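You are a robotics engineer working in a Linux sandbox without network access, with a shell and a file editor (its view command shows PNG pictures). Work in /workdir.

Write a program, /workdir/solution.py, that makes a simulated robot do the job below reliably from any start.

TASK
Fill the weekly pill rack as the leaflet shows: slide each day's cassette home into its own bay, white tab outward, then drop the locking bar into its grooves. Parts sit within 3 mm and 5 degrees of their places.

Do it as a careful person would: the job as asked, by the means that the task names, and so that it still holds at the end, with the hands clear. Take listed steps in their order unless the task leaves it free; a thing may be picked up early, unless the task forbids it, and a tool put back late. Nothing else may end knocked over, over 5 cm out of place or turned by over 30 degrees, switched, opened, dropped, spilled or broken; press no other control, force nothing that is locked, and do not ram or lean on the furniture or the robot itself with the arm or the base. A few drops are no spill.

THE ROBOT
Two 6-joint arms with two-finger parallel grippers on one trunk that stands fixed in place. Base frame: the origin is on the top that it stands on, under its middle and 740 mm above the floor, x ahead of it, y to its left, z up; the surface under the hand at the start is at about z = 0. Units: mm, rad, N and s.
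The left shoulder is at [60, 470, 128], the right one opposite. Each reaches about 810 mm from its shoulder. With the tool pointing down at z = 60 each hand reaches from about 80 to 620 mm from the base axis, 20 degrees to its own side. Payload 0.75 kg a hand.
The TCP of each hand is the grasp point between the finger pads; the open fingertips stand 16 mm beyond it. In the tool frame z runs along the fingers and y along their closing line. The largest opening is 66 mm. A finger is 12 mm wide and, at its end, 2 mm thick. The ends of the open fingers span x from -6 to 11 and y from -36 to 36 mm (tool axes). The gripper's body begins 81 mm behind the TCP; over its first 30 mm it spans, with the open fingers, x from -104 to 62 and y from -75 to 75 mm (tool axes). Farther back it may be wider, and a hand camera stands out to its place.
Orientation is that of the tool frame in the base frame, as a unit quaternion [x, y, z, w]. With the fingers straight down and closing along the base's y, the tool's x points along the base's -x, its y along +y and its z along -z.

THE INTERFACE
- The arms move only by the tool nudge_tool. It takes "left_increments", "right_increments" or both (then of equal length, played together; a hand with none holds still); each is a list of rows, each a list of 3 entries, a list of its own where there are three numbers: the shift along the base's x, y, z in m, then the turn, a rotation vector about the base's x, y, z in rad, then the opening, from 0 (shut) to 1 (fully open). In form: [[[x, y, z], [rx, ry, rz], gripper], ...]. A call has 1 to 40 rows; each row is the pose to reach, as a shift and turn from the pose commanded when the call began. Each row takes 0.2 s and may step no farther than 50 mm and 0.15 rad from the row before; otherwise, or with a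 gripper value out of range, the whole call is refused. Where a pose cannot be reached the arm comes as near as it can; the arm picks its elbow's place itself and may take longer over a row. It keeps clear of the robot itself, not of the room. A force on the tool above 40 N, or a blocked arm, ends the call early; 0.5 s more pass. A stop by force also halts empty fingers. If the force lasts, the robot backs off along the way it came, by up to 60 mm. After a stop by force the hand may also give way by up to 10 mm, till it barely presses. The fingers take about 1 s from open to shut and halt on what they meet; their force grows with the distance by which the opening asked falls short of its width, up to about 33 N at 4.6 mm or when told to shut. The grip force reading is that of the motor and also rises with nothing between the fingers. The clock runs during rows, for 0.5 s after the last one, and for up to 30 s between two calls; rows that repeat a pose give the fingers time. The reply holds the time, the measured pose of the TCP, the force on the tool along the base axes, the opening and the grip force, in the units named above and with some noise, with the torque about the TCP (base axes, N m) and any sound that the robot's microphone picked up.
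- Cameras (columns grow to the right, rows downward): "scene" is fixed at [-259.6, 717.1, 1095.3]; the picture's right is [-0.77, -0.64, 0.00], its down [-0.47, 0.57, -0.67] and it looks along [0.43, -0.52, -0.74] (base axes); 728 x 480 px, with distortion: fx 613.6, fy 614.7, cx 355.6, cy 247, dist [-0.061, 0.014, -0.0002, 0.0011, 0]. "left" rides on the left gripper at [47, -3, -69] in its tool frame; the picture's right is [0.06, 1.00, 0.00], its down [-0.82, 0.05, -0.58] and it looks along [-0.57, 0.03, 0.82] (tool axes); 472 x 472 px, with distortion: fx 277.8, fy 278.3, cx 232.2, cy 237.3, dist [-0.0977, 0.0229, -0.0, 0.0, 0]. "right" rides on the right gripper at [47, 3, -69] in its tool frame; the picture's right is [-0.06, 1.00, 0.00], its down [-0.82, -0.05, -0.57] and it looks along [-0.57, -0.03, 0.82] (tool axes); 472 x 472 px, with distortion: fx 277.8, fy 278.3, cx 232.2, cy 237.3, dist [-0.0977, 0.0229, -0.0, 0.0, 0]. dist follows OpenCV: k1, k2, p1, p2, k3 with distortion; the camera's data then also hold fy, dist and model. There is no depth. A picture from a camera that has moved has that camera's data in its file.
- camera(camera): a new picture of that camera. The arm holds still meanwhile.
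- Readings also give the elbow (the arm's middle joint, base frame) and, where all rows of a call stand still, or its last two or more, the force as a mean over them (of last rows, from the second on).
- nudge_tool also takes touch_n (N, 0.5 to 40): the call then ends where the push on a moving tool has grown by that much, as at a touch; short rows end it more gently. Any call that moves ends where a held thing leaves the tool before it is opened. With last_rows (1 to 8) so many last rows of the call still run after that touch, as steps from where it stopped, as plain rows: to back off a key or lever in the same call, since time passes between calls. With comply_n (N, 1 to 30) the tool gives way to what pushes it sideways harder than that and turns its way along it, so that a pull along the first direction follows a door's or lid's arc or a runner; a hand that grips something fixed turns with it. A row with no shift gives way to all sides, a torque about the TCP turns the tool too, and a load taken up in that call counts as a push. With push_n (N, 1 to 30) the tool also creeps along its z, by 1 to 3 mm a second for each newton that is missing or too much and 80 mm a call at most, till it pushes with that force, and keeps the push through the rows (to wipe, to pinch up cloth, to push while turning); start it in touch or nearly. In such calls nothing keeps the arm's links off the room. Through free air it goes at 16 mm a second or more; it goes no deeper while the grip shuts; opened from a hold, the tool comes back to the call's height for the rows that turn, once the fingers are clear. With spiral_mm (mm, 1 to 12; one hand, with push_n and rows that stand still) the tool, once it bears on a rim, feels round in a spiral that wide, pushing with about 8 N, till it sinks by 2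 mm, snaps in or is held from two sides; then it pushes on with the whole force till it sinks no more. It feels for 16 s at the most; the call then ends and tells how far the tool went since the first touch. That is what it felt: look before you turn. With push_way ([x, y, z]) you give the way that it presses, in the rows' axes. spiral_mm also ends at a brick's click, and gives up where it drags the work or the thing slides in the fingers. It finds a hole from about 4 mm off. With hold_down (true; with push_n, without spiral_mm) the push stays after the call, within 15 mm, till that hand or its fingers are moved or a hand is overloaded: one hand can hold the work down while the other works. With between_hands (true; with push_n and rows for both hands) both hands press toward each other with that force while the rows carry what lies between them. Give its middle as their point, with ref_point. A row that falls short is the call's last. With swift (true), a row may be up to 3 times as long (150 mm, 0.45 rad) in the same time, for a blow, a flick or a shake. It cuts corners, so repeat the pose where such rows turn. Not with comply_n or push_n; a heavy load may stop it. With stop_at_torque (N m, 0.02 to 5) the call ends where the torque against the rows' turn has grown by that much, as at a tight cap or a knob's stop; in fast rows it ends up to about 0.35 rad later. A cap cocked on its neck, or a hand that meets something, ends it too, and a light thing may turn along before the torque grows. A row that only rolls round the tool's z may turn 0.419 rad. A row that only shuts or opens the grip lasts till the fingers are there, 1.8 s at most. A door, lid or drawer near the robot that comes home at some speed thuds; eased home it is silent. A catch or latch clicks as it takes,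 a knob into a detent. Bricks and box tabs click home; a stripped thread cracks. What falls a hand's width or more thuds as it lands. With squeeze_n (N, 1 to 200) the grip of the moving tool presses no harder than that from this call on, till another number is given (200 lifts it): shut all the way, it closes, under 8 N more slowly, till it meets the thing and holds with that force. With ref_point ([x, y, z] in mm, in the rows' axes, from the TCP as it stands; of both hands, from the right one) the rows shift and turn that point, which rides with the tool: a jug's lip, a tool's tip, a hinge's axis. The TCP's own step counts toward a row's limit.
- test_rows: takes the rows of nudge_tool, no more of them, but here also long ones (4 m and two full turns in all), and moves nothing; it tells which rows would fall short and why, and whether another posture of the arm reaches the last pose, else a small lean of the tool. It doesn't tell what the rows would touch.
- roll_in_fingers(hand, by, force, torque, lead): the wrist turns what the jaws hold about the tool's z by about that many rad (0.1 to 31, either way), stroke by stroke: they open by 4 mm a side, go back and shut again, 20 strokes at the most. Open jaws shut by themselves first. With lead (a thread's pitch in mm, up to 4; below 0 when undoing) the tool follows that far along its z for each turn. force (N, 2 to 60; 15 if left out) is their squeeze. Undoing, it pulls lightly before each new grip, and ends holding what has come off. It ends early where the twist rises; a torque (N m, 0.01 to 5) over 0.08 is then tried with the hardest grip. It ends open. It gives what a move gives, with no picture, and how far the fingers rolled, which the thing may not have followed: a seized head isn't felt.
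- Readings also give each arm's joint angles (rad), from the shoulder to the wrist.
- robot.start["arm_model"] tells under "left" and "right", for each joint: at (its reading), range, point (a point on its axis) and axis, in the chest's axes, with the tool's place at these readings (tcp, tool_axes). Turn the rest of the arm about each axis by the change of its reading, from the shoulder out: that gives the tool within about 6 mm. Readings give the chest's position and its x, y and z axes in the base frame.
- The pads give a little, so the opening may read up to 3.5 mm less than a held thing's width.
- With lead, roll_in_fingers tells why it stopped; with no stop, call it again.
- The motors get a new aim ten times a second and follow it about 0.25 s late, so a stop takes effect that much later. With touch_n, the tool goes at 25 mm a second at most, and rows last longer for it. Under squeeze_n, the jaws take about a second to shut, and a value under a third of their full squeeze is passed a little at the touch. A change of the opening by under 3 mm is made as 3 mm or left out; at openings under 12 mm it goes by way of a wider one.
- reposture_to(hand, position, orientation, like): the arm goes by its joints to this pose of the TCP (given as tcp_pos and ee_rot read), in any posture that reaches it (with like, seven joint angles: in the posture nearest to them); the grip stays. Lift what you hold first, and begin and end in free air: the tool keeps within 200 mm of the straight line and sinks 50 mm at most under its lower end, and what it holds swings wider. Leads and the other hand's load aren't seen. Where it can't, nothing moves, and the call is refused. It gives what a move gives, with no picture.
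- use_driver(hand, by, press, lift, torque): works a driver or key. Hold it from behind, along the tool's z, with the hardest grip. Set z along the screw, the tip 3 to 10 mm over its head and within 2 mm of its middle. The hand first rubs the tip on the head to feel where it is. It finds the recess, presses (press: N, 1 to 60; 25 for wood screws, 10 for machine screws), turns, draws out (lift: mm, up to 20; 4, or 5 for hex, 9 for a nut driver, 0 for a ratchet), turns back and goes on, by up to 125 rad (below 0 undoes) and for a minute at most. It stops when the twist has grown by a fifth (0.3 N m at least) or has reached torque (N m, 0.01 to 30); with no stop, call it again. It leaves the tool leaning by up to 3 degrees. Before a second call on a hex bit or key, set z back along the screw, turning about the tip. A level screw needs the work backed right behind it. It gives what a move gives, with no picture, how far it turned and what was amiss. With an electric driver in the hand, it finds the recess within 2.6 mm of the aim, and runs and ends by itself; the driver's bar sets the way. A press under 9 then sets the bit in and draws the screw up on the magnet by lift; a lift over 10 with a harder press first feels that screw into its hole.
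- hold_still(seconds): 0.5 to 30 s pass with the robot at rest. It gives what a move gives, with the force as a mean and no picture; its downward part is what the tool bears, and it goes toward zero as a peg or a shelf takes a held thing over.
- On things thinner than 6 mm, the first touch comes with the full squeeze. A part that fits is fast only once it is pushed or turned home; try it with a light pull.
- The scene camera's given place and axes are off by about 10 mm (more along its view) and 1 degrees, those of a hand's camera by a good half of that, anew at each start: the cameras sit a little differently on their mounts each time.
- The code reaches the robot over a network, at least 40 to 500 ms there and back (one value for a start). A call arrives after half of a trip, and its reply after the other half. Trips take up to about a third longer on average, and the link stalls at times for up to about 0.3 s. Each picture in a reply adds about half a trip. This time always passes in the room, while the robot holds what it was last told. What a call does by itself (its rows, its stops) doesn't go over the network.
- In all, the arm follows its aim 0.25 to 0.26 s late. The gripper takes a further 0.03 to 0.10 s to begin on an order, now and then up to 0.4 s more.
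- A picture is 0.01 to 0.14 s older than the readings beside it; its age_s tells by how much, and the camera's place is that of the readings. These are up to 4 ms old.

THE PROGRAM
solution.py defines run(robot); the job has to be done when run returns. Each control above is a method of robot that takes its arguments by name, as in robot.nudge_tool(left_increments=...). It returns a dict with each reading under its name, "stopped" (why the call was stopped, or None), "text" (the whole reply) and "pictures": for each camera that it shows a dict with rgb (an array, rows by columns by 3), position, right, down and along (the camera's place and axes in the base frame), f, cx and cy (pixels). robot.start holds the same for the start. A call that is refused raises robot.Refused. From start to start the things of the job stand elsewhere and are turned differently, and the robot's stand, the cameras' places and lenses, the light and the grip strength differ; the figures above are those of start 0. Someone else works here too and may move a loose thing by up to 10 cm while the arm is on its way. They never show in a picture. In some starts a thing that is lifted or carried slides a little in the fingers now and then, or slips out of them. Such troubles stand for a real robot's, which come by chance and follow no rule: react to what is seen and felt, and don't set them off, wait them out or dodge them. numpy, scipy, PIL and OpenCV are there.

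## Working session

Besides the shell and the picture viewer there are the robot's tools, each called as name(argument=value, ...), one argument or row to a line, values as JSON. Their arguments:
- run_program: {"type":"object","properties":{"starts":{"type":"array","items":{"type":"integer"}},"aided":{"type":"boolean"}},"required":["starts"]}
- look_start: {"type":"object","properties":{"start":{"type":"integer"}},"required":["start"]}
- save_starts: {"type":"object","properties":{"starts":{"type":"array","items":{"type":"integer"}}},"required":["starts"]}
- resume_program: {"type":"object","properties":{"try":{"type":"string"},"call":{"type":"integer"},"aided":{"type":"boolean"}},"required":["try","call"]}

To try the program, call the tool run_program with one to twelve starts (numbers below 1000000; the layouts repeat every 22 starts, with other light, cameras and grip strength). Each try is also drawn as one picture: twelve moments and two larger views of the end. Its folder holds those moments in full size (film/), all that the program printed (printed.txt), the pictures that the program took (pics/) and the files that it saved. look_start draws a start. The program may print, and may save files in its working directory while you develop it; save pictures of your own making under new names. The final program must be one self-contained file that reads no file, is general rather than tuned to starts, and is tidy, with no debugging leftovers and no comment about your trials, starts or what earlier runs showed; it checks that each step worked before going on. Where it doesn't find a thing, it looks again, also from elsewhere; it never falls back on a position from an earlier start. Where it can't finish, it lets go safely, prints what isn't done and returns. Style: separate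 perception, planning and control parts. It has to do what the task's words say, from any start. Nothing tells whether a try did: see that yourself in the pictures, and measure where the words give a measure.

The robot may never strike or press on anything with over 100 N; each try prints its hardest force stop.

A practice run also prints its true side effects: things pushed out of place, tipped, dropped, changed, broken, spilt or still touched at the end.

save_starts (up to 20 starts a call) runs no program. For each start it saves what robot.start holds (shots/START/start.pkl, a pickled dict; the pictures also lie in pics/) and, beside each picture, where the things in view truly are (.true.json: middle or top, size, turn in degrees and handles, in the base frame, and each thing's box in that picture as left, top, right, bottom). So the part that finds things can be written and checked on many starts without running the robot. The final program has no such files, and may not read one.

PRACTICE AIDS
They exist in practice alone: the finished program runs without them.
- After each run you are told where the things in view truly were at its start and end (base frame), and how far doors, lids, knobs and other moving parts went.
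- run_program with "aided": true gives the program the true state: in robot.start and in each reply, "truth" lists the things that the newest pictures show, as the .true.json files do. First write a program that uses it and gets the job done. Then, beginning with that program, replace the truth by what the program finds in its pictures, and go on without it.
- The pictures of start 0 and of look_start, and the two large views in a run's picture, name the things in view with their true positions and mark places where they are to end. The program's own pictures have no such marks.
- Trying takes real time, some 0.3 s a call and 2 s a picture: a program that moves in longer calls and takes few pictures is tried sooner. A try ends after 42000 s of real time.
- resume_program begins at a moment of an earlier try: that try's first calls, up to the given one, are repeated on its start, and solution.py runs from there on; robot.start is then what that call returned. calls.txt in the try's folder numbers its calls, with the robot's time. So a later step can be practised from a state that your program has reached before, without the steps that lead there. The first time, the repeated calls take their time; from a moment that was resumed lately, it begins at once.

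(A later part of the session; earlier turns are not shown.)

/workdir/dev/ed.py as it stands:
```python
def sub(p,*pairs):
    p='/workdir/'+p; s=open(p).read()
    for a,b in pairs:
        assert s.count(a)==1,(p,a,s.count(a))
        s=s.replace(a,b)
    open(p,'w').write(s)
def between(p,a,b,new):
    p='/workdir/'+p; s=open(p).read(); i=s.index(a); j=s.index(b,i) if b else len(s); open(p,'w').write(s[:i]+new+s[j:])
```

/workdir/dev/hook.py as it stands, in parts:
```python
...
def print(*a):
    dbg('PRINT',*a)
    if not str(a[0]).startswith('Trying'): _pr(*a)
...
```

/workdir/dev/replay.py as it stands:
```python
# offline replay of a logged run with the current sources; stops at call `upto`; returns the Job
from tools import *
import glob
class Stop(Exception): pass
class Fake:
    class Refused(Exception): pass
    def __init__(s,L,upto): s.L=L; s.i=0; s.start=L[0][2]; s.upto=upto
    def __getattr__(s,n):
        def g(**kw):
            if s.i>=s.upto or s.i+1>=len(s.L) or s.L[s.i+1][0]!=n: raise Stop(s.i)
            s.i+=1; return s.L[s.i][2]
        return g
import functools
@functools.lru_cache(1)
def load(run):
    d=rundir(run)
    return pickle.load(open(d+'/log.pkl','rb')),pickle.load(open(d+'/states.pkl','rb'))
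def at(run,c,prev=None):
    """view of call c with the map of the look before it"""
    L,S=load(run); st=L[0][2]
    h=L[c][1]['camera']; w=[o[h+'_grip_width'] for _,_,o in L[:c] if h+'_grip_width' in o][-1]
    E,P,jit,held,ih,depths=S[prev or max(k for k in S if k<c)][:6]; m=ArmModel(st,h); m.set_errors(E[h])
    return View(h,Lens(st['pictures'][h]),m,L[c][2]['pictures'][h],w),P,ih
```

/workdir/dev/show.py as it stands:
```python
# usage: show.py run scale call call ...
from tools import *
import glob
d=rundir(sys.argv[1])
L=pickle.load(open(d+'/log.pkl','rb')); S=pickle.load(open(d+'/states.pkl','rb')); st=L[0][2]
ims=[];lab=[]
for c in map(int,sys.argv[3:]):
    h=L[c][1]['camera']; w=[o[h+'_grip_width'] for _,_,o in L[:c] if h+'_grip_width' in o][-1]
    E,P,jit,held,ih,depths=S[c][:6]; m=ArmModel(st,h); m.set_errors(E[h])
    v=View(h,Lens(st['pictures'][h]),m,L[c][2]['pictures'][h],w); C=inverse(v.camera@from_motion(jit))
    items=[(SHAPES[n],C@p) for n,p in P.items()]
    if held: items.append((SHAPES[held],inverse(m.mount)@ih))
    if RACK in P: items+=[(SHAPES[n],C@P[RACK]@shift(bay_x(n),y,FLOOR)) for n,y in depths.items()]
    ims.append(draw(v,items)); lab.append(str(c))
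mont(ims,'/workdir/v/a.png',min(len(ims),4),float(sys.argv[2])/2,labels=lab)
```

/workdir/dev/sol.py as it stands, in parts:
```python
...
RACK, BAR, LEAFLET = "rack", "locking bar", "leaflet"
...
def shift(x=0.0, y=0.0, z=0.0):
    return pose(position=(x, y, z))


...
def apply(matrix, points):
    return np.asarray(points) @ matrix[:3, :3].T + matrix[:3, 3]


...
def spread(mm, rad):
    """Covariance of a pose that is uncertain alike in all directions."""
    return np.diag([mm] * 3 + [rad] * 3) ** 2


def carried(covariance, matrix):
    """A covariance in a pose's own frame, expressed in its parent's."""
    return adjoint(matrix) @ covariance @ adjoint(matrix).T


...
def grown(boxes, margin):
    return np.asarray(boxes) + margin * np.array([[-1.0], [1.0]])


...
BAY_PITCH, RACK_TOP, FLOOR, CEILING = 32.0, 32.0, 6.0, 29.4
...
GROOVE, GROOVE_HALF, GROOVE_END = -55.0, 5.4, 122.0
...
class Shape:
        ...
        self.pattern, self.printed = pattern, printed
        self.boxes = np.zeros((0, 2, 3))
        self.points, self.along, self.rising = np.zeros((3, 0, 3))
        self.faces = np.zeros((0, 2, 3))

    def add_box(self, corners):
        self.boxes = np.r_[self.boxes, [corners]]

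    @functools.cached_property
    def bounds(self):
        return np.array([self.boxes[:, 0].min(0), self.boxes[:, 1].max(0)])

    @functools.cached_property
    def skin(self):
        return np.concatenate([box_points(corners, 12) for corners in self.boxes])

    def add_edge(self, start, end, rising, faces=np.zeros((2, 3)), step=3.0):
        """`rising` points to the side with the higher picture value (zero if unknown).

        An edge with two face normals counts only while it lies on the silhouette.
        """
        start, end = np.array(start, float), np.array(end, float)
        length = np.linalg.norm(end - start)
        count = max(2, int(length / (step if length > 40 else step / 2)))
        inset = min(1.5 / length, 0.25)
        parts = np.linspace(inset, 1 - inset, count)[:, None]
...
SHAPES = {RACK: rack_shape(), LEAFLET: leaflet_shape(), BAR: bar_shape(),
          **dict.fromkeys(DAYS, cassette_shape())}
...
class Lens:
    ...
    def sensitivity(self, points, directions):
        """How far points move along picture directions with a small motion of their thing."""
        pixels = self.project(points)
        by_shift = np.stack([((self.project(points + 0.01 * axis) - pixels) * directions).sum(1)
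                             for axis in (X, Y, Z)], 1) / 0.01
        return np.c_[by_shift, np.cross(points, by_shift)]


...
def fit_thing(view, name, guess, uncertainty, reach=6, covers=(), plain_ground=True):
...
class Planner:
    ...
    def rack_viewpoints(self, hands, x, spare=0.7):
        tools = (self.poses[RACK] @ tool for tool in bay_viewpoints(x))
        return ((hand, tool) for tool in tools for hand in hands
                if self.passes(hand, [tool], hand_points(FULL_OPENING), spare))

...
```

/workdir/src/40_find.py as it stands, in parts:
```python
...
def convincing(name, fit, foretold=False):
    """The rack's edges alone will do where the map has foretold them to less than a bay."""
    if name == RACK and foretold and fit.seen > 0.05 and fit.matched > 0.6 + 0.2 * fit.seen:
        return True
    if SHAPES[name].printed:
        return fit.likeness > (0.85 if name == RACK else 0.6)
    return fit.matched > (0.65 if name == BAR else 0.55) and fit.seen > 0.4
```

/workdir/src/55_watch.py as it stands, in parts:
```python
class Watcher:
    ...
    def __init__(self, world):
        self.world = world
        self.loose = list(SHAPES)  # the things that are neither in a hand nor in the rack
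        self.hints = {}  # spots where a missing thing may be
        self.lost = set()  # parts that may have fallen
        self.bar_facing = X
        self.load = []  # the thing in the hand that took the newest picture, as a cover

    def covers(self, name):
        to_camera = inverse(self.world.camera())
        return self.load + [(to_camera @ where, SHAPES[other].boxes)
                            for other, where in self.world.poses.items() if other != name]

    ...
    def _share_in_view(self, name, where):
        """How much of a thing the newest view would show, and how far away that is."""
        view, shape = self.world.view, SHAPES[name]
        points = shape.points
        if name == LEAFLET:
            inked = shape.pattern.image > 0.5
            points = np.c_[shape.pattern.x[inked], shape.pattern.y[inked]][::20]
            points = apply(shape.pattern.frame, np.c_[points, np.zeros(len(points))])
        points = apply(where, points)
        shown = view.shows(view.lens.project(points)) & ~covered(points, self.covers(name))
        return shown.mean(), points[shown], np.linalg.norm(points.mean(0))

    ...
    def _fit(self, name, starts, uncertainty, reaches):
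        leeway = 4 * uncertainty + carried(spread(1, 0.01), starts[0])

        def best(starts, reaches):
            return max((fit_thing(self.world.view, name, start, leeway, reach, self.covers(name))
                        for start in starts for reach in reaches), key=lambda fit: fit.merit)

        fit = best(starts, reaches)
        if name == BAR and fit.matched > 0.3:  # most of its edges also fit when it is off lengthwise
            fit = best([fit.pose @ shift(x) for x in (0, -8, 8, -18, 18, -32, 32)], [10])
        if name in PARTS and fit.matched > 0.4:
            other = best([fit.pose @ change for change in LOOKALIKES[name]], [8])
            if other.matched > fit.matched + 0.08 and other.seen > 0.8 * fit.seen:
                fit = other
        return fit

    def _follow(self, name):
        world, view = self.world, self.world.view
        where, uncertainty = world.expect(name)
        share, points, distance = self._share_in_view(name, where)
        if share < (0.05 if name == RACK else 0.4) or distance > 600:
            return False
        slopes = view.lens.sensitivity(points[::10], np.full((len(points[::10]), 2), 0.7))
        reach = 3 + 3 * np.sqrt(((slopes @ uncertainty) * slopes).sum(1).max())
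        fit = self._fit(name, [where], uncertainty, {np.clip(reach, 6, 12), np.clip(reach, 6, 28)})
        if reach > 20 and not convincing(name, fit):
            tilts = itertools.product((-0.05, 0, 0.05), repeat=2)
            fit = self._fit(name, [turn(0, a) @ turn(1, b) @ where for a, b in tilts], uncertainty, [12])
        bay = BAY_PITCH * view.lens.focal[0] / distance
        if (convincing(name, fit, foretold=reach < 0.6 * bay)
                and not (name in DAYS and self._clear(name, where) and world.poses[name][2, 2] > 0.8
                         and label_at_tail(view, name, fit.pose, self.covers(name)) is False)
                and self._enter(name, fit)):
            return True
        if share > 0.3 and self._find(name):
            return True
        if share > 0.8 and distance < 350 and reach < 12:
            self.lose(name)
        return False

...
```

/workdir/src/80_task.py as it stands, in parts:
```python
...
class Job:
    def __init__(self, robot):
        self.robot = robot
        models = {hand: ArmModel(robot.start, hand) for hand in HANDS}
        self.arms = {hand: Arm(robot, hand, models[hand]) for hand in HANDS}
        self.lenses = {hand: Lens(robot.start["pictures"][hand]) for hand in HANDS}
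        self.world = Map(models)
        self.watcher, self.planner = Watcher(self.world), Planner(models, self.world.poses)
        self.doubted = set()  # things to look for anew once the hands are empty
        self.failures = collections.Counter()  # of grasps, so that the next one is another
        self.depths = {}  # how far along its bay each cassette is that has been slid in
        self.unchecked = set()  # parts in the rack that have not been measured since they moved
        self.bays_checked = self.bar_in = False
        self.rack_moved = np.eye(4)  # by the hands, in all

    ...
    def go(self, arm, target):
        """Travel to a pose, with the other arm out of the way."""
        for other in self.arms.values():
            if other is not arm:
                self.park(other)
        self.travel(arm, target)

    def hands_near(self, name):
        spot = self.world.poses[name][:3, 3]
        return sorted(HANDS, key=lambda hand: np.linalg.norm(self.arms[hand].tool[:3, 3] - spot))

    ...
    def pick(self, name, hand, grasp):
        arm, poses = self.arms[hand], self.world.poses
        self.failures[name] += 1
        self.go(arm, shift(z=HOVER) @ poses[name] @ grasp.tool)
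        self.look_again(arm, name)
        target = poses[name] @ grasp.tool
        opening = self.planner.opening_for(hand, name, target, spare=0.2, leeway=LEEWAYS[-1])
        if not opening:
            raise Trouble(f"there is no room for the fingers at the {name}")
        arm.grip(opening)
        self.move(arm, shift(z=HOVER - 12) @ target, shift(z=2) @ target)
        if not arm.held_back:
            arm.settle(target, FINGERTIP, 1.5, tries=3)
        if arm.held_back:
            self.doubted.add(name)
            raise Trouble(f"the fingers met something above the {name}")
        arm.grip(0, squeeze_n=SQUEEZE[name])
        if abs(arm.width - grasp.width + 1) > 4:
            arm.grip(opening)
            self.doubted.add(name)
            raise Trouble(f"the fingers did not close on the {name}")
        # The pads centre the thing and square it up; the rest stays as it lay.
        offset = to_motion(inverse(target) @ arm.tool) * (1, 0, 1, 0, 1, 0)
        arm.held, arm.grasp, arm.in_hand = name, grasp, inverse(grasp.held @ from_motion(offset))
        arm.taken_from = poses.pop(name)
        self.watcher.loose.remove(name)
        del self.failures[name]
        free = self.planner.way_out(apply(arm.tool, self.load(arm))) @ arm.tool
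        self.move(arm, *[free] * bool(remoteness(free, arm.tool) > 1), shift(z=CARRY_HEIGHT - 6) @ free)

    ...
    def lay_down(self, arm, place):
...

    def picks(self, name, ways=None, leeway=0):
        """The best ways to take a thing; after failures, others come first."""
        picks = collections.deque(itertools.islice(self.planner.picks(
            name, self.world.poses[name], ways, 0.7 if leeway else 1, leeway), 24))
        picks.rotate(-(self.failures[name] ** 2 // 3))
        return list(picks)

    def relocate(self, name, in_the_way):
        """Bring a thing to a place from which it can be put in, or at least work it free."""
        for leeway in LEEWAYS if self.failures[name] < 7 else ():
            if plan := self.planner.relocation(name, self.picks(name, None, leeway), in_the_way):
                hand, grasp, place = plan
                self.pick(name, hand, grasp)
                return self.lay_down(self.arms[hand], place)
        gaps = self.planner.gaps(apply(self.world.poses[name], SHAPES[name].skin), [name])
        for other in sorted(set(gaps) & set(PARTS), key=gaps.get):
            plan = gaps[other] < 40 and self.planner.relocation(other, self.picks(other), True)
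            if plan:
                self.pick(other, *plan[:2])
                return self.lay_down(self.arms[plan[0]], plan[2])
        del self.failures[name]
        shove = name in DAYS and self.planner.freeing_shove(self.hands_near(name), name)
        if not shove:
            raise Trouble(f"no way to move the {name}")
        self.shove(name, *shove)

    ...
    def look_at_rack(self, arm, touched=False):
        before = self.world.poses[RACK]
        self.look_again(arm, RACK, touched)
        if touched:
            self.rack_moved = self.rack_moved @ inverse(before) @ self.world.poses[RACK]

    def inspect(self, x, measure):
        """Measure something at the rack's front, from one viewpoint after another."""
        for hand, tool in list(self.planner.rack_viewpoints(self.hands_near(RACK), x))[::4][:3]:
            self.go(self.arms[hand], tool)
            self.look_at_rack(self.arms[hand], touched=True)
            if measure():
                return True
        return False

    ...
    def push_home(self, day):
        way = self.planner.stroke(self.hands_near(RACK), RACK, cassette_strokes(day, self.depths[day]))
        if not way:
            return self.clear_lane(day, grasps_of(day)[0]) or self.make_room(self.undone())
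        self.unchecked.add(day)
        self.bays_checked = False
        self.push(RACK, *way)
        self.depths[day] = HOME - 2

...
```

```bash
cd /workdir/dev && python - <<'E'
import pickle,numpy as np
R=pickle.load(open('rackstat.pkl','rb')); A=np.array([r[2:] for r in R])
share,dist=A[:,0],A[:,1]; T=A[:,2:6]; F=np.r_[A[:,6:10],A[:,10:14]]; Fs=np.r_[share,share]; RR=R+R
bad=F[:,3]>8
print('true fits moved >4mm',(T[:,3]>4).sum(),'false',bad.sum())
for lo,hi in ((.015,.03),(.03,.05),(.05,.1),(.1,.2),(.2,.4),(.4,1.1)):
    t=T[(share>=lo)&(share<hi)]; f=F[bad&(Fs>=lo)&(Fs<hi)]
    if len(t): print(lo,hi,len(t),'T m',np.percentile(t[:,1],[0,5,50]).round(2),'like',np.percentile(t[:,2],[0,5,50]).round(2),'| F m',np.percentile(f[:,1],[50,99,100]).round(2),'like',np.percentile(f[:,2],[50,99,100]).round(2))
print('weak true')
for r in R:
    if r[6]<.87: print(r[0],r[1],np.round(r[2:8],2))
print('strong false')
for i in np.argsort(-(F[:,2]*bad))[:6]: print(RR[i][:2],Fs[i].round(2),F[i].round(2))
for i in np.argsort(-((F[:,2]+F[:,1])*bad))[:6]: print(RR[i][:2],Fs[i].round(2),F[i].round(2))
E
```

```text
true fits moved >4mm 25 false 1976
0.015 0.03 13 T m [0.71 0.76 0.9 ] like [0.   0.   0.98] | F m [0.37 1.   1.  ] like [0.52 0.64 0.67]
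0.03 0.05 16 T m [0.68 0.72 1.  ] like [0.   0.   0.48] | F m [0.4 1.  1. ] like [0.   0.7  0.72]
0.05 0.1 142 T m [0.1  0.44 0.98] like [0.   0.86 0.98] | F m [0.69 1.   1.  ] like [0.56 0.81 0.94]
0.1 0.2 149 T m [0.34 0.7  0.89] like [0.   0.   0.98] | F m [0.54 1.   1.  ] like [0.55 0.77 0.98]
0.2 0.4 114 T m [0.02 0.64 0.82] like [0.   0.93 0.98] | F m [0.41 0.92 1.  ] like [0.45 0.78 0.97]
0.4 1.1 554 T m [0.11 0.71 0.87] like [0.   0.93 0.98] | F m [0.58 0.8  0.9 ] like [0.55 0.77 0.98]
weak true
020.5 19 [2.0000e-02 5.1402e+02 7.0000e-02 9.4000e-01 0.0000e+00 2.1100e+00]
020.5 28 [9.0000e-01 4.0196e+02 8.8000e-01 2.8000e-01 2.6000e-01 1.7400e+01]
020.6 23 [4.0000e-02 4.9766e+02 7.0000e-02 8.6000e-01 0.0000e+00 2.1700e+00]
020.6 28 [1.0000e+00 5.1591e+02 1.0000e+00 2.1000e-01 3.4000e-01 2.9770e+01]
020.6 177 [1.300e-01 3.155e+02 1.500e-01 8.300e-01 0.000e+00 2.790e+00]
020.9 480 [  0.65 177.24   0.71   0.72   0.84   0.27]
020.9 484 [6.5000e-01 1.7605e+02 7.0000e-01 7.2000e-01 8.3000e-01 1.2000e-01]
020.9 488 [6.5000e-01 1.7483e+02 7.0000e-01 7.2000e-01 8.4000e-01 1.4000e-01]
020.9 492 [  0.62 175.08   0.67   0.72   0.82   0.35]
020.9 496 [  0.62 175.3    0.67   0.73   0.81   0.27]
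020.9 500 [  0.64 174.99   0.69   0.73   0.83   0.25]
020.9 504 [  0.65 175.55   0.71   0.74   0.83   0.64]
020.9 508 [  0.63 175.57   0.69   0.74   0.83   0.49]
020.11 57 [4.0000e-02 2.4418e+02 7.0000e-02 1.0000e+00 0.0000e+00 1.3800e+00]
020.11 62 [1.9000e-01 2.4948e+02 2.6000e-01 7.4000e-01 0.0000e+00 8.6000e-01]
020.11 321 [  0.5  150.34   0.52   0.86   0.     0.21]
020.14 19 [1.000e-01 5.023e+02 1.100e-01 1.000e+00 0.000e+00 3.160e+00]
020.14 23 [6.0000e-02 5.6604e+02 6.0000e-02 7.0000e-01 0.0000e+00 1.3700e+00]
020.14 31 [2.3000e-01 1.5993e+02 2.3000e-01 2.0000e-02 2.5000e-01 1.8090e+01]
020.14 56 [9.0000e-02 2.0221e+02 9.0000e-02 1.0000e-01 5.3000e-01 1.0920e+01]
020.14 79 [  0.18 152.98   0.2    0.81   0.     1.18]
020.14 117 [1.6000e-01 2.9543e+02 1.7000e-01 7.5000e-01 0.0000e+00 5.6100e+00]
020.14 129 [  0.56 315.01   0.56   0.9    0.79   0.66]
020.14 342 [8.0000e-02 1.9273e+02 9.0000e-02 1.0000e+00 8.6000e-01 5.6000e-01]
020.14 384 [1.400e-01 3.297e+02 1.300e-01 6.200e-01 0.000e+00 2.900e-01]
020.14 390 [  0.64 165.81   0.66   0.79   0.     0.32]
020.17 19 [4.000e-02 4.975e+02 5.000e-02 1.000e+00 0.000e+00 2.370e+00]
020.17 23 [3.0000e-02 5.5681e+02 3.0000e-02 1.0000e+00 0.0000e+00 1.2200e+00]
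020.17 28 [  1.   438.4    1.     0.5    0.56  17.76]
020.17 30 [1.1000e-01 5.1097e+02 1.2000e-01 6.6000e-01 0.0000e+00 1.7500e+00]
020.17 268 [2.0000e-01 2.6679e+02 2.2000e-01 5.7000e-01 0.0000e+00 1.5500e+00]
017.4 30 [2.0000e-02 5.0719e+02 2.0000e-02 1.0000e+00 0.0000e+00 1.6100e+00]
017.4 183 [1.2000e-01 1.9423e+02 1.4000e-01 9.3000e-01 7.3000e-01 1.2000e-01]
017.4 190 [7.0000e-02 1.7016e+02 8.0000e-02 7.3000e-01 6.1000e-01 3.1000e-01]
017.4 210 [  0.83 483.67   0.82   0.83   0.84   2.58]
017.4 243 [2.0000e-02 3.6497e+02 5.0000e-02 1.0000e+00 0.0000e+00 9.8000e-01]
017.4 247 [3.0000e-02 4.2494e+02 7.0000e-02 1.0000e+00 0.0000e+00 1.0500e+00]
017.4 337 [3.0000e-02 2.0787e+02 3.0000e-02 1.0000e+00 0.0000e+00 1.4700e+00]
017.4 342 [5.0000e-02 2.1562e+02 5.0000e-02 1.0000e+00 0.0000e+00 1.1400e+00]
017.4 345 [5.0000e-02 2.0534e+02 5.0000e-02 1.0000e+00 0.0000e+00 6.9000e-01]
017.13 28 [  0.97 398.08   0.96   0.41   0.68  12.06]
017.13 113 [8.0000e-02 2.4912e+02 1.9000e-01 1.0000e+00 0.0000e+00 1.2500e+00]
017.13 116 [1.6000e-01 2.4775e+02 2.7000e-01 6.7000e-01 0.0000e+00 2.6700e+00]
017.13 166 [1.0000e-01 2.5411e+02 2.9000e-01 9.6000e-01 0.0000e+00 1.3100e+00]
017.13 460 [  0.81 177.2    0.83   0.89   0.     0.43]
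017.7 19 [8.0000e-02 4.9841e+02 9.0000e-02 1.0000e+00 0.0000e+00 1.4200e+00]
017.7 23 [2.0000e-02 5.5706e+02 2.0000e-02 9.0000e-01 0.0000e+00 1.6000e+00]
017.7 28 [1.0000e+00 4.6199e+02 1.0000e+00 2.3000e-01 4.5000e-01 1.0350e+01]
017.7 30 [1.2000e-01 5.2747e+02 1.3000e-01 1.0000e+00 0.0000e+00 3.3500e+00]
017.7 46 [3.000e-02 3.393e+02 3.000e-02 1.000e+00 0.000e+00 4.900e-01]
017.7 114 [7.0000e-02 1.9662e+02 8.0000e-02 8.3000e-01 0.0000e+00 1.4500e+00]
016.0 28 [  0.95 404.89   0.94   0.56   0.41  16.26]
016.0 30 [3.500e-01 4.501e+02 3.200e-01 8.100e-01 0.000e+00 3.440e+00]
016.0 168 [1.3000e-01 4.2684e+02 1.4000e-01 7.4000e-01 0.0000e+00 1.8800e+00]
016.3 19 [1.4000e-01 4.8196e+02 1.5000e-01 7.9000e-01 0.0000e+00 1.6600e+00]
016.3 341 [1.6000e-01 2.7076e+02 1.9000e-01 7.6000e-01 0.0000e+00 3.2900e+00]
016.3 360 [2.3000e-01 2.7122e+02 2.1000e-01 8.5000e-01 0.0000e+00 1.0100e+00]
016.15 28 [  1.   514.46   1.     0.58   0.74  15.8 ]
016.15 52 [3.0000e-02 2.6918e+02 8.0000e-02 1.0000e+00 0.0000e+00 8.4000e-01]
strong false
('017.13', 28) 0.97 [ 0.97  0.75  0.98 25.38]
('020.17', 122) 0.11 [ 0.12  0.89  0.98 33.1 ]
('020.17', 122) 0.11 [ 0.22  0.61  0.97 32.71]
('020.17', 127) 0.37 [ 0.31  0.62  0.97 32.26]
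('016.15', 28) 1.0 [ 1.    0.9   0.96 27.84]
('020.11', 128) 0.07 [ 0.27  0.39  0.94 28.45]
('020.17', 122) 0.11 [ 0.12  0.89  0.98 33.1 ]
('016.15', 28) 1.0 [ 1.    0.9   0.96 27.84]
('020.5', 30) 0.14 [ 0.15  1.    0.77 32.  ]
('020.9', 204) 0.14 [ 0.07  1.    0.76 33.55]
('017.13', 28) 0.97 [ 0.97  0.75  0.98 25.38]
('017.13', 19) 0.04 [ 0.09  1.    0.72 28.98]
```

```bash
cd /workdir/dev && python - <<'E'
import pickle,numpy as np
np.set_printoptions(suppress=True,precision=2,linewidth=200)
R=pickle.load(open('rackstat.pkl','rb'))
for r in R:
    if (r[0],r[1]) in [('020.17',122),('020.17',127),('020.11',128),('020.5',154),('020.5',195),('020.6',190),('017.4',183),('017.4',190)]: print(r[0],r[1],np.array(r[2:]))
E
python show.py 020.17 .8 122 127; grep -E "look#(11[0-9]|12[0-9]|13[0-9]) " ../runs/020_start17/dbg.txt | cut -c1-100
```

```text
020.5 154 [  0.02 126.59   0.02   0.71   0.99   0.24   0.03   0.62   0.53  33.38   0.05   0.36   0.51  31.6 ]
020.5 195 [  0.03 125.7    0.02   0.79   0.99   1.26   0.02   0.79   0.54  32.77   0.05   0.3    0.52  33.55]
020.6 190 [  0.03 133.5    0.03   0.82   0.98   0.31   0.05   0.62   0.58  30.76   0.05   0.26   0.5   34.06]
020.11 128 [  0.07 237.49   0.18   0.81   0.99   0.68   0.07   0.     0.82  32.55   0.27   0.39   0.94  28.45]
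020.17 122 [  0.11 171.62   0.12   0.91   0.98   1.55   0.22   0.61   0.97  32.71   0.12   0.89   0.98  33.1 ]
020.17 127 [  0.37 179.23   0.37   0.8    0.98   1.93   0.49   0.46   0.24  31.73   0.31   0.62   0.97  32.26]
017.4 183 [  0.12 194.23   0.14   0.93   0.73   0.12   0.13   0.57   0.48  30.79   0.07   0.93   0.61  33.71]
017.4 190 [  0.07 170.16   0.08   0.73   0.61   0.31   0.09   0.64   0.43  28.59   0.08   0.65   0.57  33.7 ]
  look#110 r rac,Wed,loc
  look#112 r Thu,rac,Wed,loc
  look#114 r rac,Wed,Sat,loc
  look#122 r Thu,rac,Wed,loc slid [ 0.1  0.1 -0.4 -3.   0.1 -5. ]
  look#127 r Thu,rac,Wed,loc
  look#129 r rac,Wed,Sun,Fri
  look#136 r rac,Wed slid [-0.2 -0.3 -0.8  2.4 -1.   8. ] nose [ -1.4 -12.9  40.3 -18.9  -4.9 178.9]
  look#139 r rac,Wed slid [0.  0.1 0.  4.8 0.1 2. ] nose [ -1.9  -7.4   2.9 -16.   -2.2 173.5]
```

View /workdir/v/a.png

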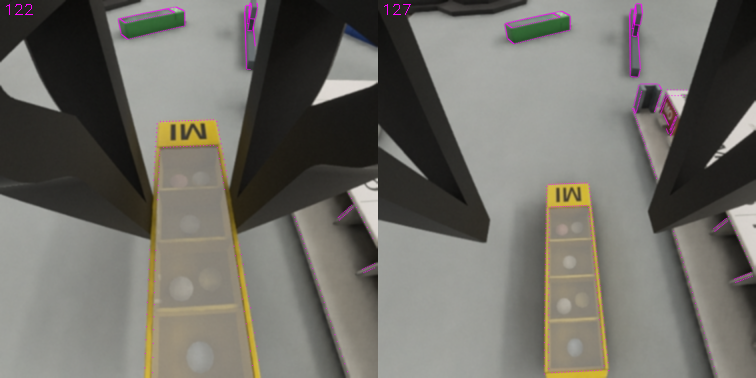

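```bash
cd /workdir && cat src/20_models.in | cut -c1-140 | sed -n 1,175p
```

```text
# ======================================================================================
# Object models
#
# Every thing has its origin on the table under its middle.  In the rack, y runs into
# the bays and x from Monday to Sunday; in a cassette, y runs from the tab to the nose.
# ======================================================================================

BAY_PITCH, RACK_TOP, FLOOR, CEILING = 32.0, 32.0, 6.0, 29.4
FLOOR_EDGE = 5.0  # the height at which the floor's rounded edge shows
APRON_EDGE, MOUTH, RACK_BACK = -65.8, -42.1, 65.5
RACK_HALF, COVER_HALF = 124.5, 113.2
POST_INSIDE, POST_FRONT, POST_BACK, POST_TOP = 114.0, -64.4, -45.6, 31.3
GROOVE, GROOVE_HALF, GROOVE_END = -55.0, 5.4, 122.0

CASSETTE_HALF, CASSETTE_TOP, RIM = 14.1, 22.0, 1.9
TAB_END, TAIL, LABEL_END, NOSE = -55.0, -47.8, -30.4, 55.0
TAB_HALF, TAB_LOW, TAB_TOP = 9.0, 2.0, 5.5
HOME = 8.0  # a cassette's origin along the bay when it is pushed home
HUES = dict(zip(DAYS, np.radians([2, 26, 48, 123, 180, 224, 273])))

BAR_HALF, ROD_HALF, ROD_TOP = 121.0, 5.1, 11.3
SIGN_HALF, SIGN_THICK, SIGN_LOW, SIGN_TOP = 23.6, 4.1, 28.7, 43.3

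LEAFLET_HALF, LEAFLET_TOP, LEAFLET_FRONT, LEAFLET_LEAN = 210.0, 265.0, -98.0, np.radians(30)

# What is printed on the rack's cover and on the leaflet: packed bits, column by column.
COVER_BITS = (
@PRINT@)
LEAFLET_BITS = (
@LEAFLET@)


def bay_x(day):
    return (DAYS.index(day) - 3) * BAY_PITCH


class Pattern:
    """A flat image on a thing, centred on the origin of `frame`, with rows along its y."""

    def __init__(self, frame, width, height, step):
        self.frame, self.step = frame, step
        self.half = np.array([width, height]) / 2
        self.x, self.y = np.meshgrid(*(np.arange(step / 2 - h, h, step) for h in self.half))
        self.image = np.zeros(self.x.shape, np.float32)

    def unpack(self, text):
        bits = np.unpackbits(np.frombuffer(zlib.decompress(base64.b64decode(text)), np.uint8))
        self.image[:] = bits[:self.image.size].reshape(self.image.T.shape).T

    def coarse(self, step):
        size = tuple(np.round(2 * self.half / step).astype(int))
        return cv2.GaussianBlur(cv2.resize(self.image, size, interpolation=cv2.INTER_AREA),
                                (0, 0), 1.0)


def rolled(name, roll, tilt=0.0):
    """A part rolled about its length and tilted, both about the middle of its body."""
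    length, across, middle = (0, 1, Z * ROD_TOP / 2) if name == BAR else (
        1, 0, (Y * (TAIL + NOSE) + Z * CASSETTE_TOP) / 2)
    return shift(*middle) @ turn(across, tilt) @ turn(length, roll) @ shift(*-middle)


def cover_print():
    """How dark the ink is on the rack's cover, from 0 to 1."""
    ink = Pattern(shift(0, 12, RACK_TOP), 228, 110, 0.25)
    ink.unpack(COVER_BITS)
    ink.image[ink.y > -12] *= 0.75
    lines = (np.abs(ink.x % BAY_PITCH - BAY_PITCH / 2) < 0.25) & (np.abs(ink.x) < 100)
    ink.image[lines & (np.abs(ink.y + 38.1) < 13.5)] = 0.36
    ink.image = cv2.GaussianBlur(ink.image, (0, 0), 0.8)
    return ink


def leaflet_print():
    face = shift(0, LEAFLET_FRONT, 6) @ turn(0, np.pi / 2 - LEAFLET_LEAN) @ shift(0, 148)
    ink = Pattern(face, 2 * LEAFLET_HALF, 296, 2.0)
    ink.unpack(LEAFLET_BITS)
    for x in (-200, -100, 0, 100, 200):
        ink.image[(np.abs(ink.x - x) < 1.5) & (ink.y > -53) & (ink.y < 121)] += 0.2
    for y in (-140, -54, 34, 120):
        ink.image[(np.abs(ink.y - y) < 1.5) & (np.abs(ink.x) < 201)] += 0.2
    return ink


def strip_pattern(frame, width, height, border):
    """A plain rectangle on empty ground."""
    strip = Pattern(frame, width + 2 * border, height + 2 * border, 1.0)
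    strip.image[(np.abs(strip.x) < width / 2) & (np.abs(strip.y) < height / 2)] = 1
    return strip


def lid_pattern():
    """The coloured parts of a cassette's top."""
    middle = (TAIL + NOSE) / 2
    lid = strip_pattern(shift(0, middle, CASSETTE_TOP), 2 * CASSETTE_HALF, NOSE - TAIL, 6)
    along = lid.y + middle
    lid.image[(np.abs(lid.x) < CASSETTE_HALF - RIM) & (along > LABEL_END) & (along < NOSE - RIM)] = 0
    return lid


class Shape:
    """A thing's solid boxes, and sample points on the edges that show in pictures."""

    def __init__(self, pattern=None, printed=False):
        self.pattern, self.printed = pattern, printed
        self.boxes = np.zeros((0, 2, 3))
        self.points, self.along, self.rising = np.zeros((3, 0, 3))
        self.faces = np.zeros((0, 2, 3))

    def add_box(self, corners):
        self.boxes = np.r_[self.boxes, [corners]]

    def bounds(self):
        return np.array([self.boxes[:, 0].min(0), self.boxes[:, 1].max(0)])

    def skin(self):
        return np.concatenate([box_points(corners, 12) for corners in self.boxes])

    def add_edge(self, start, end, rising, faces=np.zeros((2, 3)), step=3.0):
        """`rising` points to the side with the higher picture value (zero if unknown).

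        An edge with two face normals counts only while it lies on the silhouette.
        """
        start, end = np.array(start, float), np.array(end, float)
        length = np.linalg.norm(end - start)
        count = max(2, int(length / (step if length > 40 else step / 2)))
        inset = min(1.5 / length, 0.25)
        parts = np.linspace(inset, 1 - inset, count)[:, None]
        self.points = np.r_[self.points, start + parts * (end - start)]
        self.along = np.r_[self.along, [(end - start) / length] * count]
        self.rising = np.r_[self.rising, [rising] * count]
        self.faces = np.r_[self.faces, [faces] * count]

    def add_silhouette(self, corners, outward):
        """A box with its outline; `outward` is +1 if it is darker than what is around it."""
        self.add_box(corners)
        for axis, sides in itertools.product(range(3), itertools.product((0, 1), repeat=2)):
            ends, faces = corners.copy(), np.zeros((2, 3))
            for k, (other, side) in enumerate(zip(((axis + 1) % 3, (axis + 2) % 3), sides)):
                ends[:, other], faces[k, other] = corners[side, other], 2 * side - 1
            self.add_edge(*ends, outward * faces.sum(0), faces)

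    def add_frame(self, corners, outward):
        """A flat rectangle on a face, given as a box without thickness."""
        flat = [k for k in range(3) if corners[1, k] > corners[0, k]]
        for axis, side in itertools.product(flat, (0, 1)):
            ends = corners.copy()
            ends[:, axis] = corners[side, axis]
            self.add_edge(*ends, outward * (2 * side - 1) * np.eye(3)[axis])


def rack_shape():
    shape = Shape(cover_print(), printed=True)
    w, c = RACK_HALF, COVER_HALF
    shape.add_box(box((-w, w), (APRON_EDGE, RACK_BACK), (0, FLOOR_EDGE)))
    shape.add_box(box((-c, c), (MOUTH, RACK_BACK), (CEILING, RACK_TOP)))
    shape.add_box(box((-c, c), (RACK_BACK - 2, RACK_BACK), (FLOOR, RACK_TOP)))
    shape.add_edge((-c, RACK_BACK, RACK_TOP), (c, RACK_BACK, RACK_TOP), -Y)
    shape.add_edge((-c, MOUTH, CEILING), (c, MOUTH, CEILING), Z)
    shape.add_edge((-w, APRON_EDGE, FLOOR_EDGE), (w, APRON_EDGE, FLOOR_EDGE), Y + Z)
    for x in (np.arange(8) - 3.5) * BAY_PITCH:
        shape.add_box(box((x - 0.9, x + 0.9), (MOUTH, RACK_BACK), (FLOOR, CEILING)))
        for s in (-1, 1):
            if abs(x + s) < c - 1:
                face = x + 0.9 * s
                shape.add_edge((face, MOUTH, FLOOR + 5), (face, MOUTH, CEILING - 1), -s * X)
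    for s in (-1, 1):
        shape.add_edge((s * c, MOUTH, RACK_TOP), (s * c, RACK_BACK, RACK_TOP), -s * X)
        shape.add_edge((s * w, POST_BACK, FLOOR_EDGE), (s * w, RACK_BACK, FLOOR_EDGE), -s * X)
        add_post(shape, s)
    return shape
```

```bash
cd /workdir && python - <<'E'
import sys; sys.path.insert(0,'dev')
from ed import *
sub('src/20_models.in',("""    def add_edge(self, start""","""    @functools.cached_property
    def marks(self):
        \"\"\"Points on what the thing is told by: its edges and its print.\"\"\"
        if not self.printed:
            return self.points
        ink = self.pattern
        spots = np.dstack([ink.x, ink.y, 0 * ink.x])[ink.image > 0.5]
        return np.r_[self.points, apply(ink.frame, spots[::len(spots) // 400])]

    def add_edge(self, start"""))
sub('src/55_watch.py',("""        view, shape = self.world.view, SHAPES[name]
        points = shape.points
        if name == LEAFLET:
            inked = shape.pattern.image > 0.5
            points = np.c_[shape.pattern.x[inked], shape.pattern.y[inked]][::20]
            points = apply(shape.pattern.frame, np.c_[points, np.zeros(len(points))])
        points = apply(where, points)
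""","""        view, points = self.world.view, apply(where, SHAPES[name].marks)
"""),
("""        self.bar_facing = X
""","""        self.bar_facing, self.bar_in = X, False
"""),
("""        leeway = 4 * uncertainty + carried(spread(1, 0.01), starts[0])

        def best(starts, reaches):
            return max((fit_thing(self.world.view, name, start, leeway, reach, self.covers(name))
""","""        leeway, covers = 4 * uncertainty + carried(spread(1, 0.01), starts[0]), self.covers(name)
        if name == RACK and self.bar_in:
            covers.append((starts[0] @ shift(0, GROOVE, FLOOR), grown(SHAPES[BAR].boxes, 1.5)))

        def best(starts, reaches):
            return max((fit_thing(self.world.view, name, start, leeway, reach, covers)
"""),
("""        if share < (0.05 if name == RACK else 0.4) or distance > 600:
            return False
        slopes = view.lens.sensitivity(points[::10], np.full((len(points[::10]), 2), 0.7))
        reach = 3 + 3 * np.sqrt(((slopes @ uncertainty) * slopes).sum(1).max())
""","""        if share < (0.025 if name == RACK else 0.4) or distance > 600:
            return False
        slopes = view.lens.sensitivity(points[::10], np.full((len(points[::10]), 2), 0.7))
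        reach = 3 + 3 * np.sqrt(((slopes @ uncertainty) * slopes).sum(1).max())
        foretold = reach < 0.6 * BAY_PITCH * view.lens.focal[0] / distance
        if share < 0.15 and not foretold:  # a glimpse of the rack also fits one bay along
            return False
"""),
("""        bay = BAY_PITCH * view.lens.focal[0] / distance
        if (convincing(name, fit, foretold=reach < 0.6 * bay)
""","""        if (convincing(name, fit, foretold)
"""))
sub('src/40_find.py',("""    if name == RACK and foretold and fit.seen > 0.05 and fit.matched > 0.6 + 0.2 * fit.seen:
        return True""","""    if name == RACK and foretold and fit.seen > 0.05 and (
            fit.matched > 0.6 + 0.2 * fit.seen or fit.merit > 1.45):
        return True"""))
s=open('src/80_task.py').read()
s=s.replace("self.bays_checked = self.bar_in = False","self.bays_checked = False").replace("self.bar_in","self.watcher.bar_in")
open('src/80_task.py','w').write(s)
sub('src/80_task.py',("""        del self.failures[name]
        free =""","""        free ="""),
("""                self.pick(name, hand, grasp)
                return self.lay_down(self.arms[hand], place)
""","""                return self.carry(name, *plan)
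"""),("""                hand, grasp, place = plan
""",""),
("""                self.pick(other, *plan[:2])
                return self.lay_down(self.arms[plan[0]], plan[2])
""","""                return self.carry(other, *plan)
"""),
("""    def picks(self, name, ways=None, leeway=0):""","""    def carry(self, name, hand, grasp, place):
        self.pick(name, hand, grasp)
        self.lay_down(self.arms[hand], place)
        del self.failures[name]

    def picks(self, name, ways=None, leeway=0):"""),
("""        self.failures = collections.Counter()  # of grasps, so that the next one is another
""","""        self.failures = collections.Counter()  # of tries at a thing, so that the next is another
"""),
("""        for hand, tool in list(self.planner.rack_viewpoints(self.hands_near(RACK), x))[::4][:3]:
            self.go(self.arms[hand], tool)
            self.look_at_rack(self.arms[hand], touched=True)
""","""        views = list(self.planner.rack_viewpoints(self.hands_near(RACK), x))
        for hand, tool in views[min(self.failures[RACK] % 4, len(views) - 1)::4][:3]:
            self.failures[RACK] += 1
            self.go(self.arms[hand], tool)
            self.look_at_rack(self.arms[hand], touched=True)
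            self.failures[RACK] -= 1
"""))
E
grep -n "leaflet_shape" -A12 src/20_models.in | head -30; python dev/build.py 99 dev/rec.py dev/hook.py; cd dev; python -c "
from tools import *
print({k:(len(s.points),len(s.marks)) for k,s in SHAPES.items()})"; python look.py 020.5 154; python look.py 020.6 190;  python look.py 020.9 480 | head -3; grep -n bar_in *.py
```

```text
224:def leaflet_shape():
225-    """The sheet on its stand, as a flight of steps."""
226-    shape = Shape(leaflet_print(), printed=True)
227-    for low in np.arange(0, LEAFLET_TOP, 19):
228-        front = LEAFLET_FRONT + low * np.tan(LEAFLET_LEAN)
229-        shape.add_box(box((-LEAFLET_HALF, LEAFLET_HALF), (front, -LEAFLET_FRONT), (low, low + 19)))
230-    return shape
231-
232-
233-def finger_outline(opening, side):
234-    return (FINGER_OUTLINE + (0, opening / 2, 0)) * (1, side, 1)
235-
236-
--
248:SHAPES = {RACK: rack_shape(), LEAFLET: leaflet_shape(), BAR: bar_shape(),
249-          **dict.fromkeys(DAYS, cassette_shape())}
250-
251-
{'rack': (679, 1080), 'leaflet': (0, 428), 'locking bar': (712, 712), 'Monday': (362, 362), 'Tuesday': (362, 362), 'Wednesday': (362, 362), 'Thursday': (362, 362), 'Friday': (362, 362), 'Saturday': (362, 362), 'Sunday': (362, 362)}
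  rack r8 seen 0.02 m 0.71 like 0.99 [0.2 0.1 0.1 0.9 0.1 1.1]
  surprise 0.1
{'rack'}
  Wedn r6 seen 0.66 m 0.82 like 0.00 [-0.  -0.1  0.  -3.3 -0.1 -0.5]
True
  rack r8 seen 0.03 m 0.76 like 0.98 [ 0.2  0.3  0.1 -1.6  0.8  3.5]
  surprise 0.4
{'rack'}
  Frid r6 seen 0.66 m 0.86 like 0.00 [-0.  -0.1 -0.1 -2.6  0.1  0.2]
True
  rack r8 seen 0.71 m 0.72 like 0.84 [-0.  -0.3 -0.  -1.2  0.5  0.1]
  surprise 0.2
  lock r10 seen 0.65 m 0.50 like 0.00 [ -1.6  -0.6   1.3  15.3  18.3 -30.9]
sol.py:1161:        self.bar_facing, self.bar_in = X, False
sol.py:1199:        if name == RACK and self.bar_in:
sol.py:2311:            self.watcher.bar_in &= name != BAR
sol.py:2400:        self.watcher.bar_in = True
sol.py:2415:                or not (self.watcher.bar_in if name == BAR else self.is_home(name))]
```

```bash
cd /workdir/dev && cat t19.py; grep -B7 "Trouble.*call 174" ../runs/020_start5/dbg.txt | cut -c1-120;  grep -B5 -A6 "Trouble.*call 234" ../runs/020_start9/dbg.txt | cut -c1-120; grep -B4 -A5 "Trouble.*call 246" ../runs/020_start6/dbg.txt | cut -c1-120; python - <<'E'
from replay import *
for run,a,b in (('020.5',166,175),('020.9',226,235),('020.6',240,247)):
    L,S=load(run)
    for c in range(a,b):
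        n,kw,o=L[c]; h='right'
        if n=='camera': print(run,c,'cam'); continue
        print(run,c,np.round(o[h+'_tcp_pos']),o[h+'_grip_width'],np.round(o[h+'_ft_force']),o['stopped'])
E
cat ../src/70_control.py
```

```text
from replay import *
import re
for a in sys.argv[1:]:
    run,c=a.split(':'); L,S=load(run); n,kw,o=L[int(c)]
    h='left' if 'left_increments' in kw else 'right'
    print(a,len(kw[h+'_increments']),o['stopped'],'|',o['text'][-420:].replace('\n',' '))
    print(o[h+'_joint angles'],o[h+'_tcp_pos'])
print(six_joints(L[0][2]['arm_model']['right']['range']).T)
  look#158 r Wed slid [  0.2  -0.3  -0.5 -18.1  -8.5   0.8]
  look#163 r Wed
  swing r 5 z 166 miss [0.  0.5 1.2] [-8. -3. 11.]
  look#165 r loc,Thu,Sat,rac,Fri
> pick Wednesday right  call 165
  swing r 5 z 167 miss [-1.3  0.1 -1.8] [  6.  -1. -14.]
  look#167 r Wed
!! Trouble the fingers did not close on the Wednesday call 174
  look#227 r Sun,rac,Fri
  depth Thursday 7.2 rack [ 343.8 -177.2] 177.0
> pick Friday right  call 227
  swing r 5 z 92 miss [ 1.  -0.8 -1.2] [-4. 14.  4.]
  look#229 r Fri
!! Trouble the fingers did not close on the Friday call 234
PRINT Trying again: the fingers did not close on the Friday.
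  swing r 5 z 174 miss [-2.7 -2.   0.4] [  3. -23.  -8.]
  look#237 r Sun,rac,Fri
> pick Friday right  call 237
  swing r 5 z 175 miss [ 1.7  0.8 -1.5] [-3. 18.  2.]
  look#239 r Fri
  depth Friday 7.0 rack [ 400.2 -190.3] -80.0
> pick Saturday right  call 242
  swing r 5 z 82 miss [-0.3  2.4 15.5] [26.  2.  7.]
  look#244 r Sat,loc
!! Trouble the fingers met something above the Saturday call 246
PRINT Trying again: the fingers met something above the Saturday.
  swing r 5 z 188 miss [0.4 0.4 0.7] [ -7. -13.  -4.]
  swing l 5 z 190 miss [ 2.7 -4.4 -1.5] [ 5.  1. -0.]
  look#249 l Sat,rac
> pick Saturday right  call 249
020.5 166 [ 452. -452.   72.] 65.9 [1. 1. 3.] None
020.5 167 cam
020.5 168 [ 449. -453.   70.] 48.0 [-4.  0.  0.] None
020.5 169 [ 453. -450.   22.] 48.0 [ 2. -0.  2.] None
020.5 170 [ 455. -451.   21.] 48.0 [-6. -1.  1.] None
020.5 171 [ 454. -450.   22.] 48.0 [ 8.  1. -2.] None
020.5 172 [ 452. -451.   21.] 48.0 [-1. -1.  2.] None
020.5 173 [ 452. -451.   20.] 0.0 [-3. -1.  2.] None
020.5 174 [ 452. -451.   20.] 47.7 [-3. -1.  2.] None
020.9 226 [343. -82.  73.] 66.0 [-0.  0.  2.] None
020.9 227 cam
020.9 228 [ 192. -380.   78.] 66.0 [0. 1. 3.] None
020.9 229 cam
020.9 230 [ 192. -380.   77.] 42.0 [1. 2. 2.] None
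020.9 231 [ 193. -377.   28.] 42.0 [1. 1. 3.] None
020.9 232 [ 191. -379.   25.] 42.0 [1. 3. 1.] None
020.9 233 [ 191. -380.   25.] 31.6 [0. 2. 4.] None
020.9 234 [ 191. -380.   25.] 42.4 [1. 1. 2.] None
020.6 240 [ 322. -233.   77.] 0.0 [-2. -2.  1.] None
020.6 241 [ 323. -233.   77.] 65.6 [-0. -0.  1.] None
020.6 242 cam
020.6 243 [145. 132. 102.] 65.6 [-0. -3.  1.] None
020.6 244 cam
020.6 245 [144. 131.  97.] 47.5 [ -0. -11.  -1.] None
020.6 246 [144. 134.  44.] 47.5 [-0.  3.  3.] None
# ======================================================================================
# Control
# ======================================================================================

ROW_LIMITS = np.array([49.0, 0.148])  # the longest step and turn that a row is given
REST_ROWS = 2
MOST_BIAS = 0.025


def eased(count):
    """Parts of a way for `count` rows, slow at both ends."""
    parts = np.arange(1, count + 1) / count
    return (parts + (1 - np.cos(np.pi * parts)) / 2) / 2


class Lead:
    """By how much each joint's aim has to lead it: its sag, a play toward where it goes, a bias.

    The last two are learnt, by a small Kalman filter for each joint, from where it comes to rest.
    """

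    # Sag of each joint per mm of lever of the upper arm, the forearm and the hand.
    SOFTNESS = 1e-5 * np.array([[0, 0, 0], [6, 2.9, 1.6], [0, 3.2, 1.8], [0, 0, 4], [0, 0, 2],
                                [0, 0, 0]])
    PLAY = np.array([0.005, 0.0105, 0.0074, 0.0014, 0.001, 0.0038])
    SCATTER = np.array([0.0012, 0.0018, 0.0025, 0.003, 0.003, 0.0025])

    def __init__(self, built):
        self.built = built
        self.bias, self.play = np.zeros(6), self.PLAY.copy()
        self.covariance = np.array([np.diag([0.004, 0.15 * play]) ** 2 for play in self.PLAY])

    def aim(self, joints, sense):
        """The pose to command so that the joints come to rest here, arriving in this sense."""
        tool, points, axes = self.built.chain(joints)
        links = np.diff([*points[1:4], tool[:3, 3]], axis=0)
        sag = (self.SOFTNESS * (axes @ np.cross(links, Z).T)).sum(1)
        return self.built.forward(joints + sag + sense * self.play + self.bias)

    def doubt(self, bias, play=0.0):
        self.covariance += np.diag([bias, play]) ** 2

    def forget_place(self, travel):
        """Friction differs from posture to posture, so less of the bias holds after a long move."""
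        self.doubt(0.0012 + 0.01 * travel, 0.0001 + 0.001 * travel)

    def learn(self, sense, shortfall):
        slopes = np.c_[np.ones(6), sense]
        shared = np.einsum("jab,jb->ja", self.covariance, slopes)
        gain = shared / ((shared * slopes).sum(1) + self.SCATTER**2)[:, None]
        self.bias = np.clip(self.bias + gain[:, 0] * shortfall, -MOST_BIAS, MOST_BIAS)
        self.play = np.clip(self.play + gain[:, 1] * shortfall, 0.5 * self.PLAY, 1.6 * self.PLAY)
        self.covariance -= gain[:, :, None] * shared[:, None]


class Arm:
    """Brings a hand to true poses, although its joints stick and sag."""

    ENCODER_STEP = 0.0015

    def __init__(self, robot, hand, model):
        self.robot, self.hand, self.model = robot, hand, model
        self._read(robot.start)
        self.lead, self.sense = Lead(model.built), np.zeros(6)
        self.aim = self.lead.aim(self.joints, self.sense)
        self.opening = FULL_OPENING
        self.held_back = False  # whether something kept the last move far from its end
        self.held = self.grasp = self.in_hand = self.taken_from = None

    def _read(self, reply):
        self.joints = six_joints(reply[f"{self.hand}_joint angles"])
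        self.width = reply[f"{self.hand}_grip_width"]

    @property
    def tool(self):
        return self.model.tool(self.joints)

    def _send(self, aims, **options):
        """Play tool poses as rows; False if the call ended early."""
        poses = [self.aim]
        for target in aims:
            count = int(np.ceil(max(*separation(poses[-1], target) / ROW_LIMITS, 1)))
            poses += [blend(poses[-1], target, k / count) for k in range(1, count + 1)]
        for first in range(1, len(poses), 40):
            rows = [[((p[:3, 3] - self.aim[:3, 3]) / 1000).tolist(),
                     to_motion(p @ inverse(self.aim))[3:].tolist(), self.opening / FULL_OPENING]
                    for p in poses[first:first + 40]]
            reply = self.robot.nudge_tool(**{f"{self.hand}_increments": rows}, **options)
            self._read(reply)
            if reply["stopped"] or "out of reach" in reply["text"]:
                self.sense = np.zeros(6)
                self.aim = self.lead.aim(self.joints, self.sense)
                self.lead.doubt(0.01)
                return False
            self.aim = poses[first + len(rows) - 1]
        return True

    def follow(self, path, learn=True, **options):
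        """Go through tool poses, one for each row, and come to rest."""
        start, aims = self.joints, []
        reached = start.copy()
        for tool in path:
            wanted = self.model.joints(tool)
            moves = np.abs(wanted - reached) > 0.8 * self.ENCODER_STEP
            self.sense = np.where(moves, np.sign(wanted - reached), self.sense)
            reached = np.where(moves, wanted, reached)
            aims.append(self.lead.aim(reached, self.sense))
        done = self._send(aims + aims[-1:] * REST_ROWS, **options)
        self.held_back = np.linalg.norm((self.tool - self.model.tool(reached))[:3, 3]) > 9
        self.lead.forget_place(np.linalg.norm(reached - start))
        if done and learn and not self.held_back:
            self.lead.learn(self.sense, reached - self.joints)
        return done

    def straight(self, *targets, step=12.0, **options):
        """Go along straight lines, by about `step` mm a row."""
        path, start = [], self.tool
        for target in targets:
            count = int(np.ceil(max(*separation(start, target) / (step, step / 250), 2)))
            path += [blend(start, target, part) for part in eased(count)]
            start = target
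        return self.follow(path, **options)

    def swing_through(self, vias):
        path, start = [], self.tool
        for via in vias:
            length, angle = separation(start, via)
            if length > 0.5 or angle > 0.005:
                turned = np.abs(self.model.joints(via) - self.model.joints(start)).max()
                count = int(np.ceil(max(length / 28, angle / 0.1, turned / 0.1, 2)))
                path += swing(self.model, start, via, eased(count))
                start = via
        return not path or self.follow(path)

    def settle(self, target, point, tolerance, tries=5):
        """Correct until a point of the tool is where the target pose has it."""
        for _ in range(tries):
            miss = np.linalg.norm(apply(self.tool, point) - apply(target, point), axis=-1).max()
            if miss < tolerance or not self.straight(target) or self.held_back:
                return

    def grip(self, opening, **options):
        self.opening = opening
        return self._send([self.aim] * 3, **options)
```

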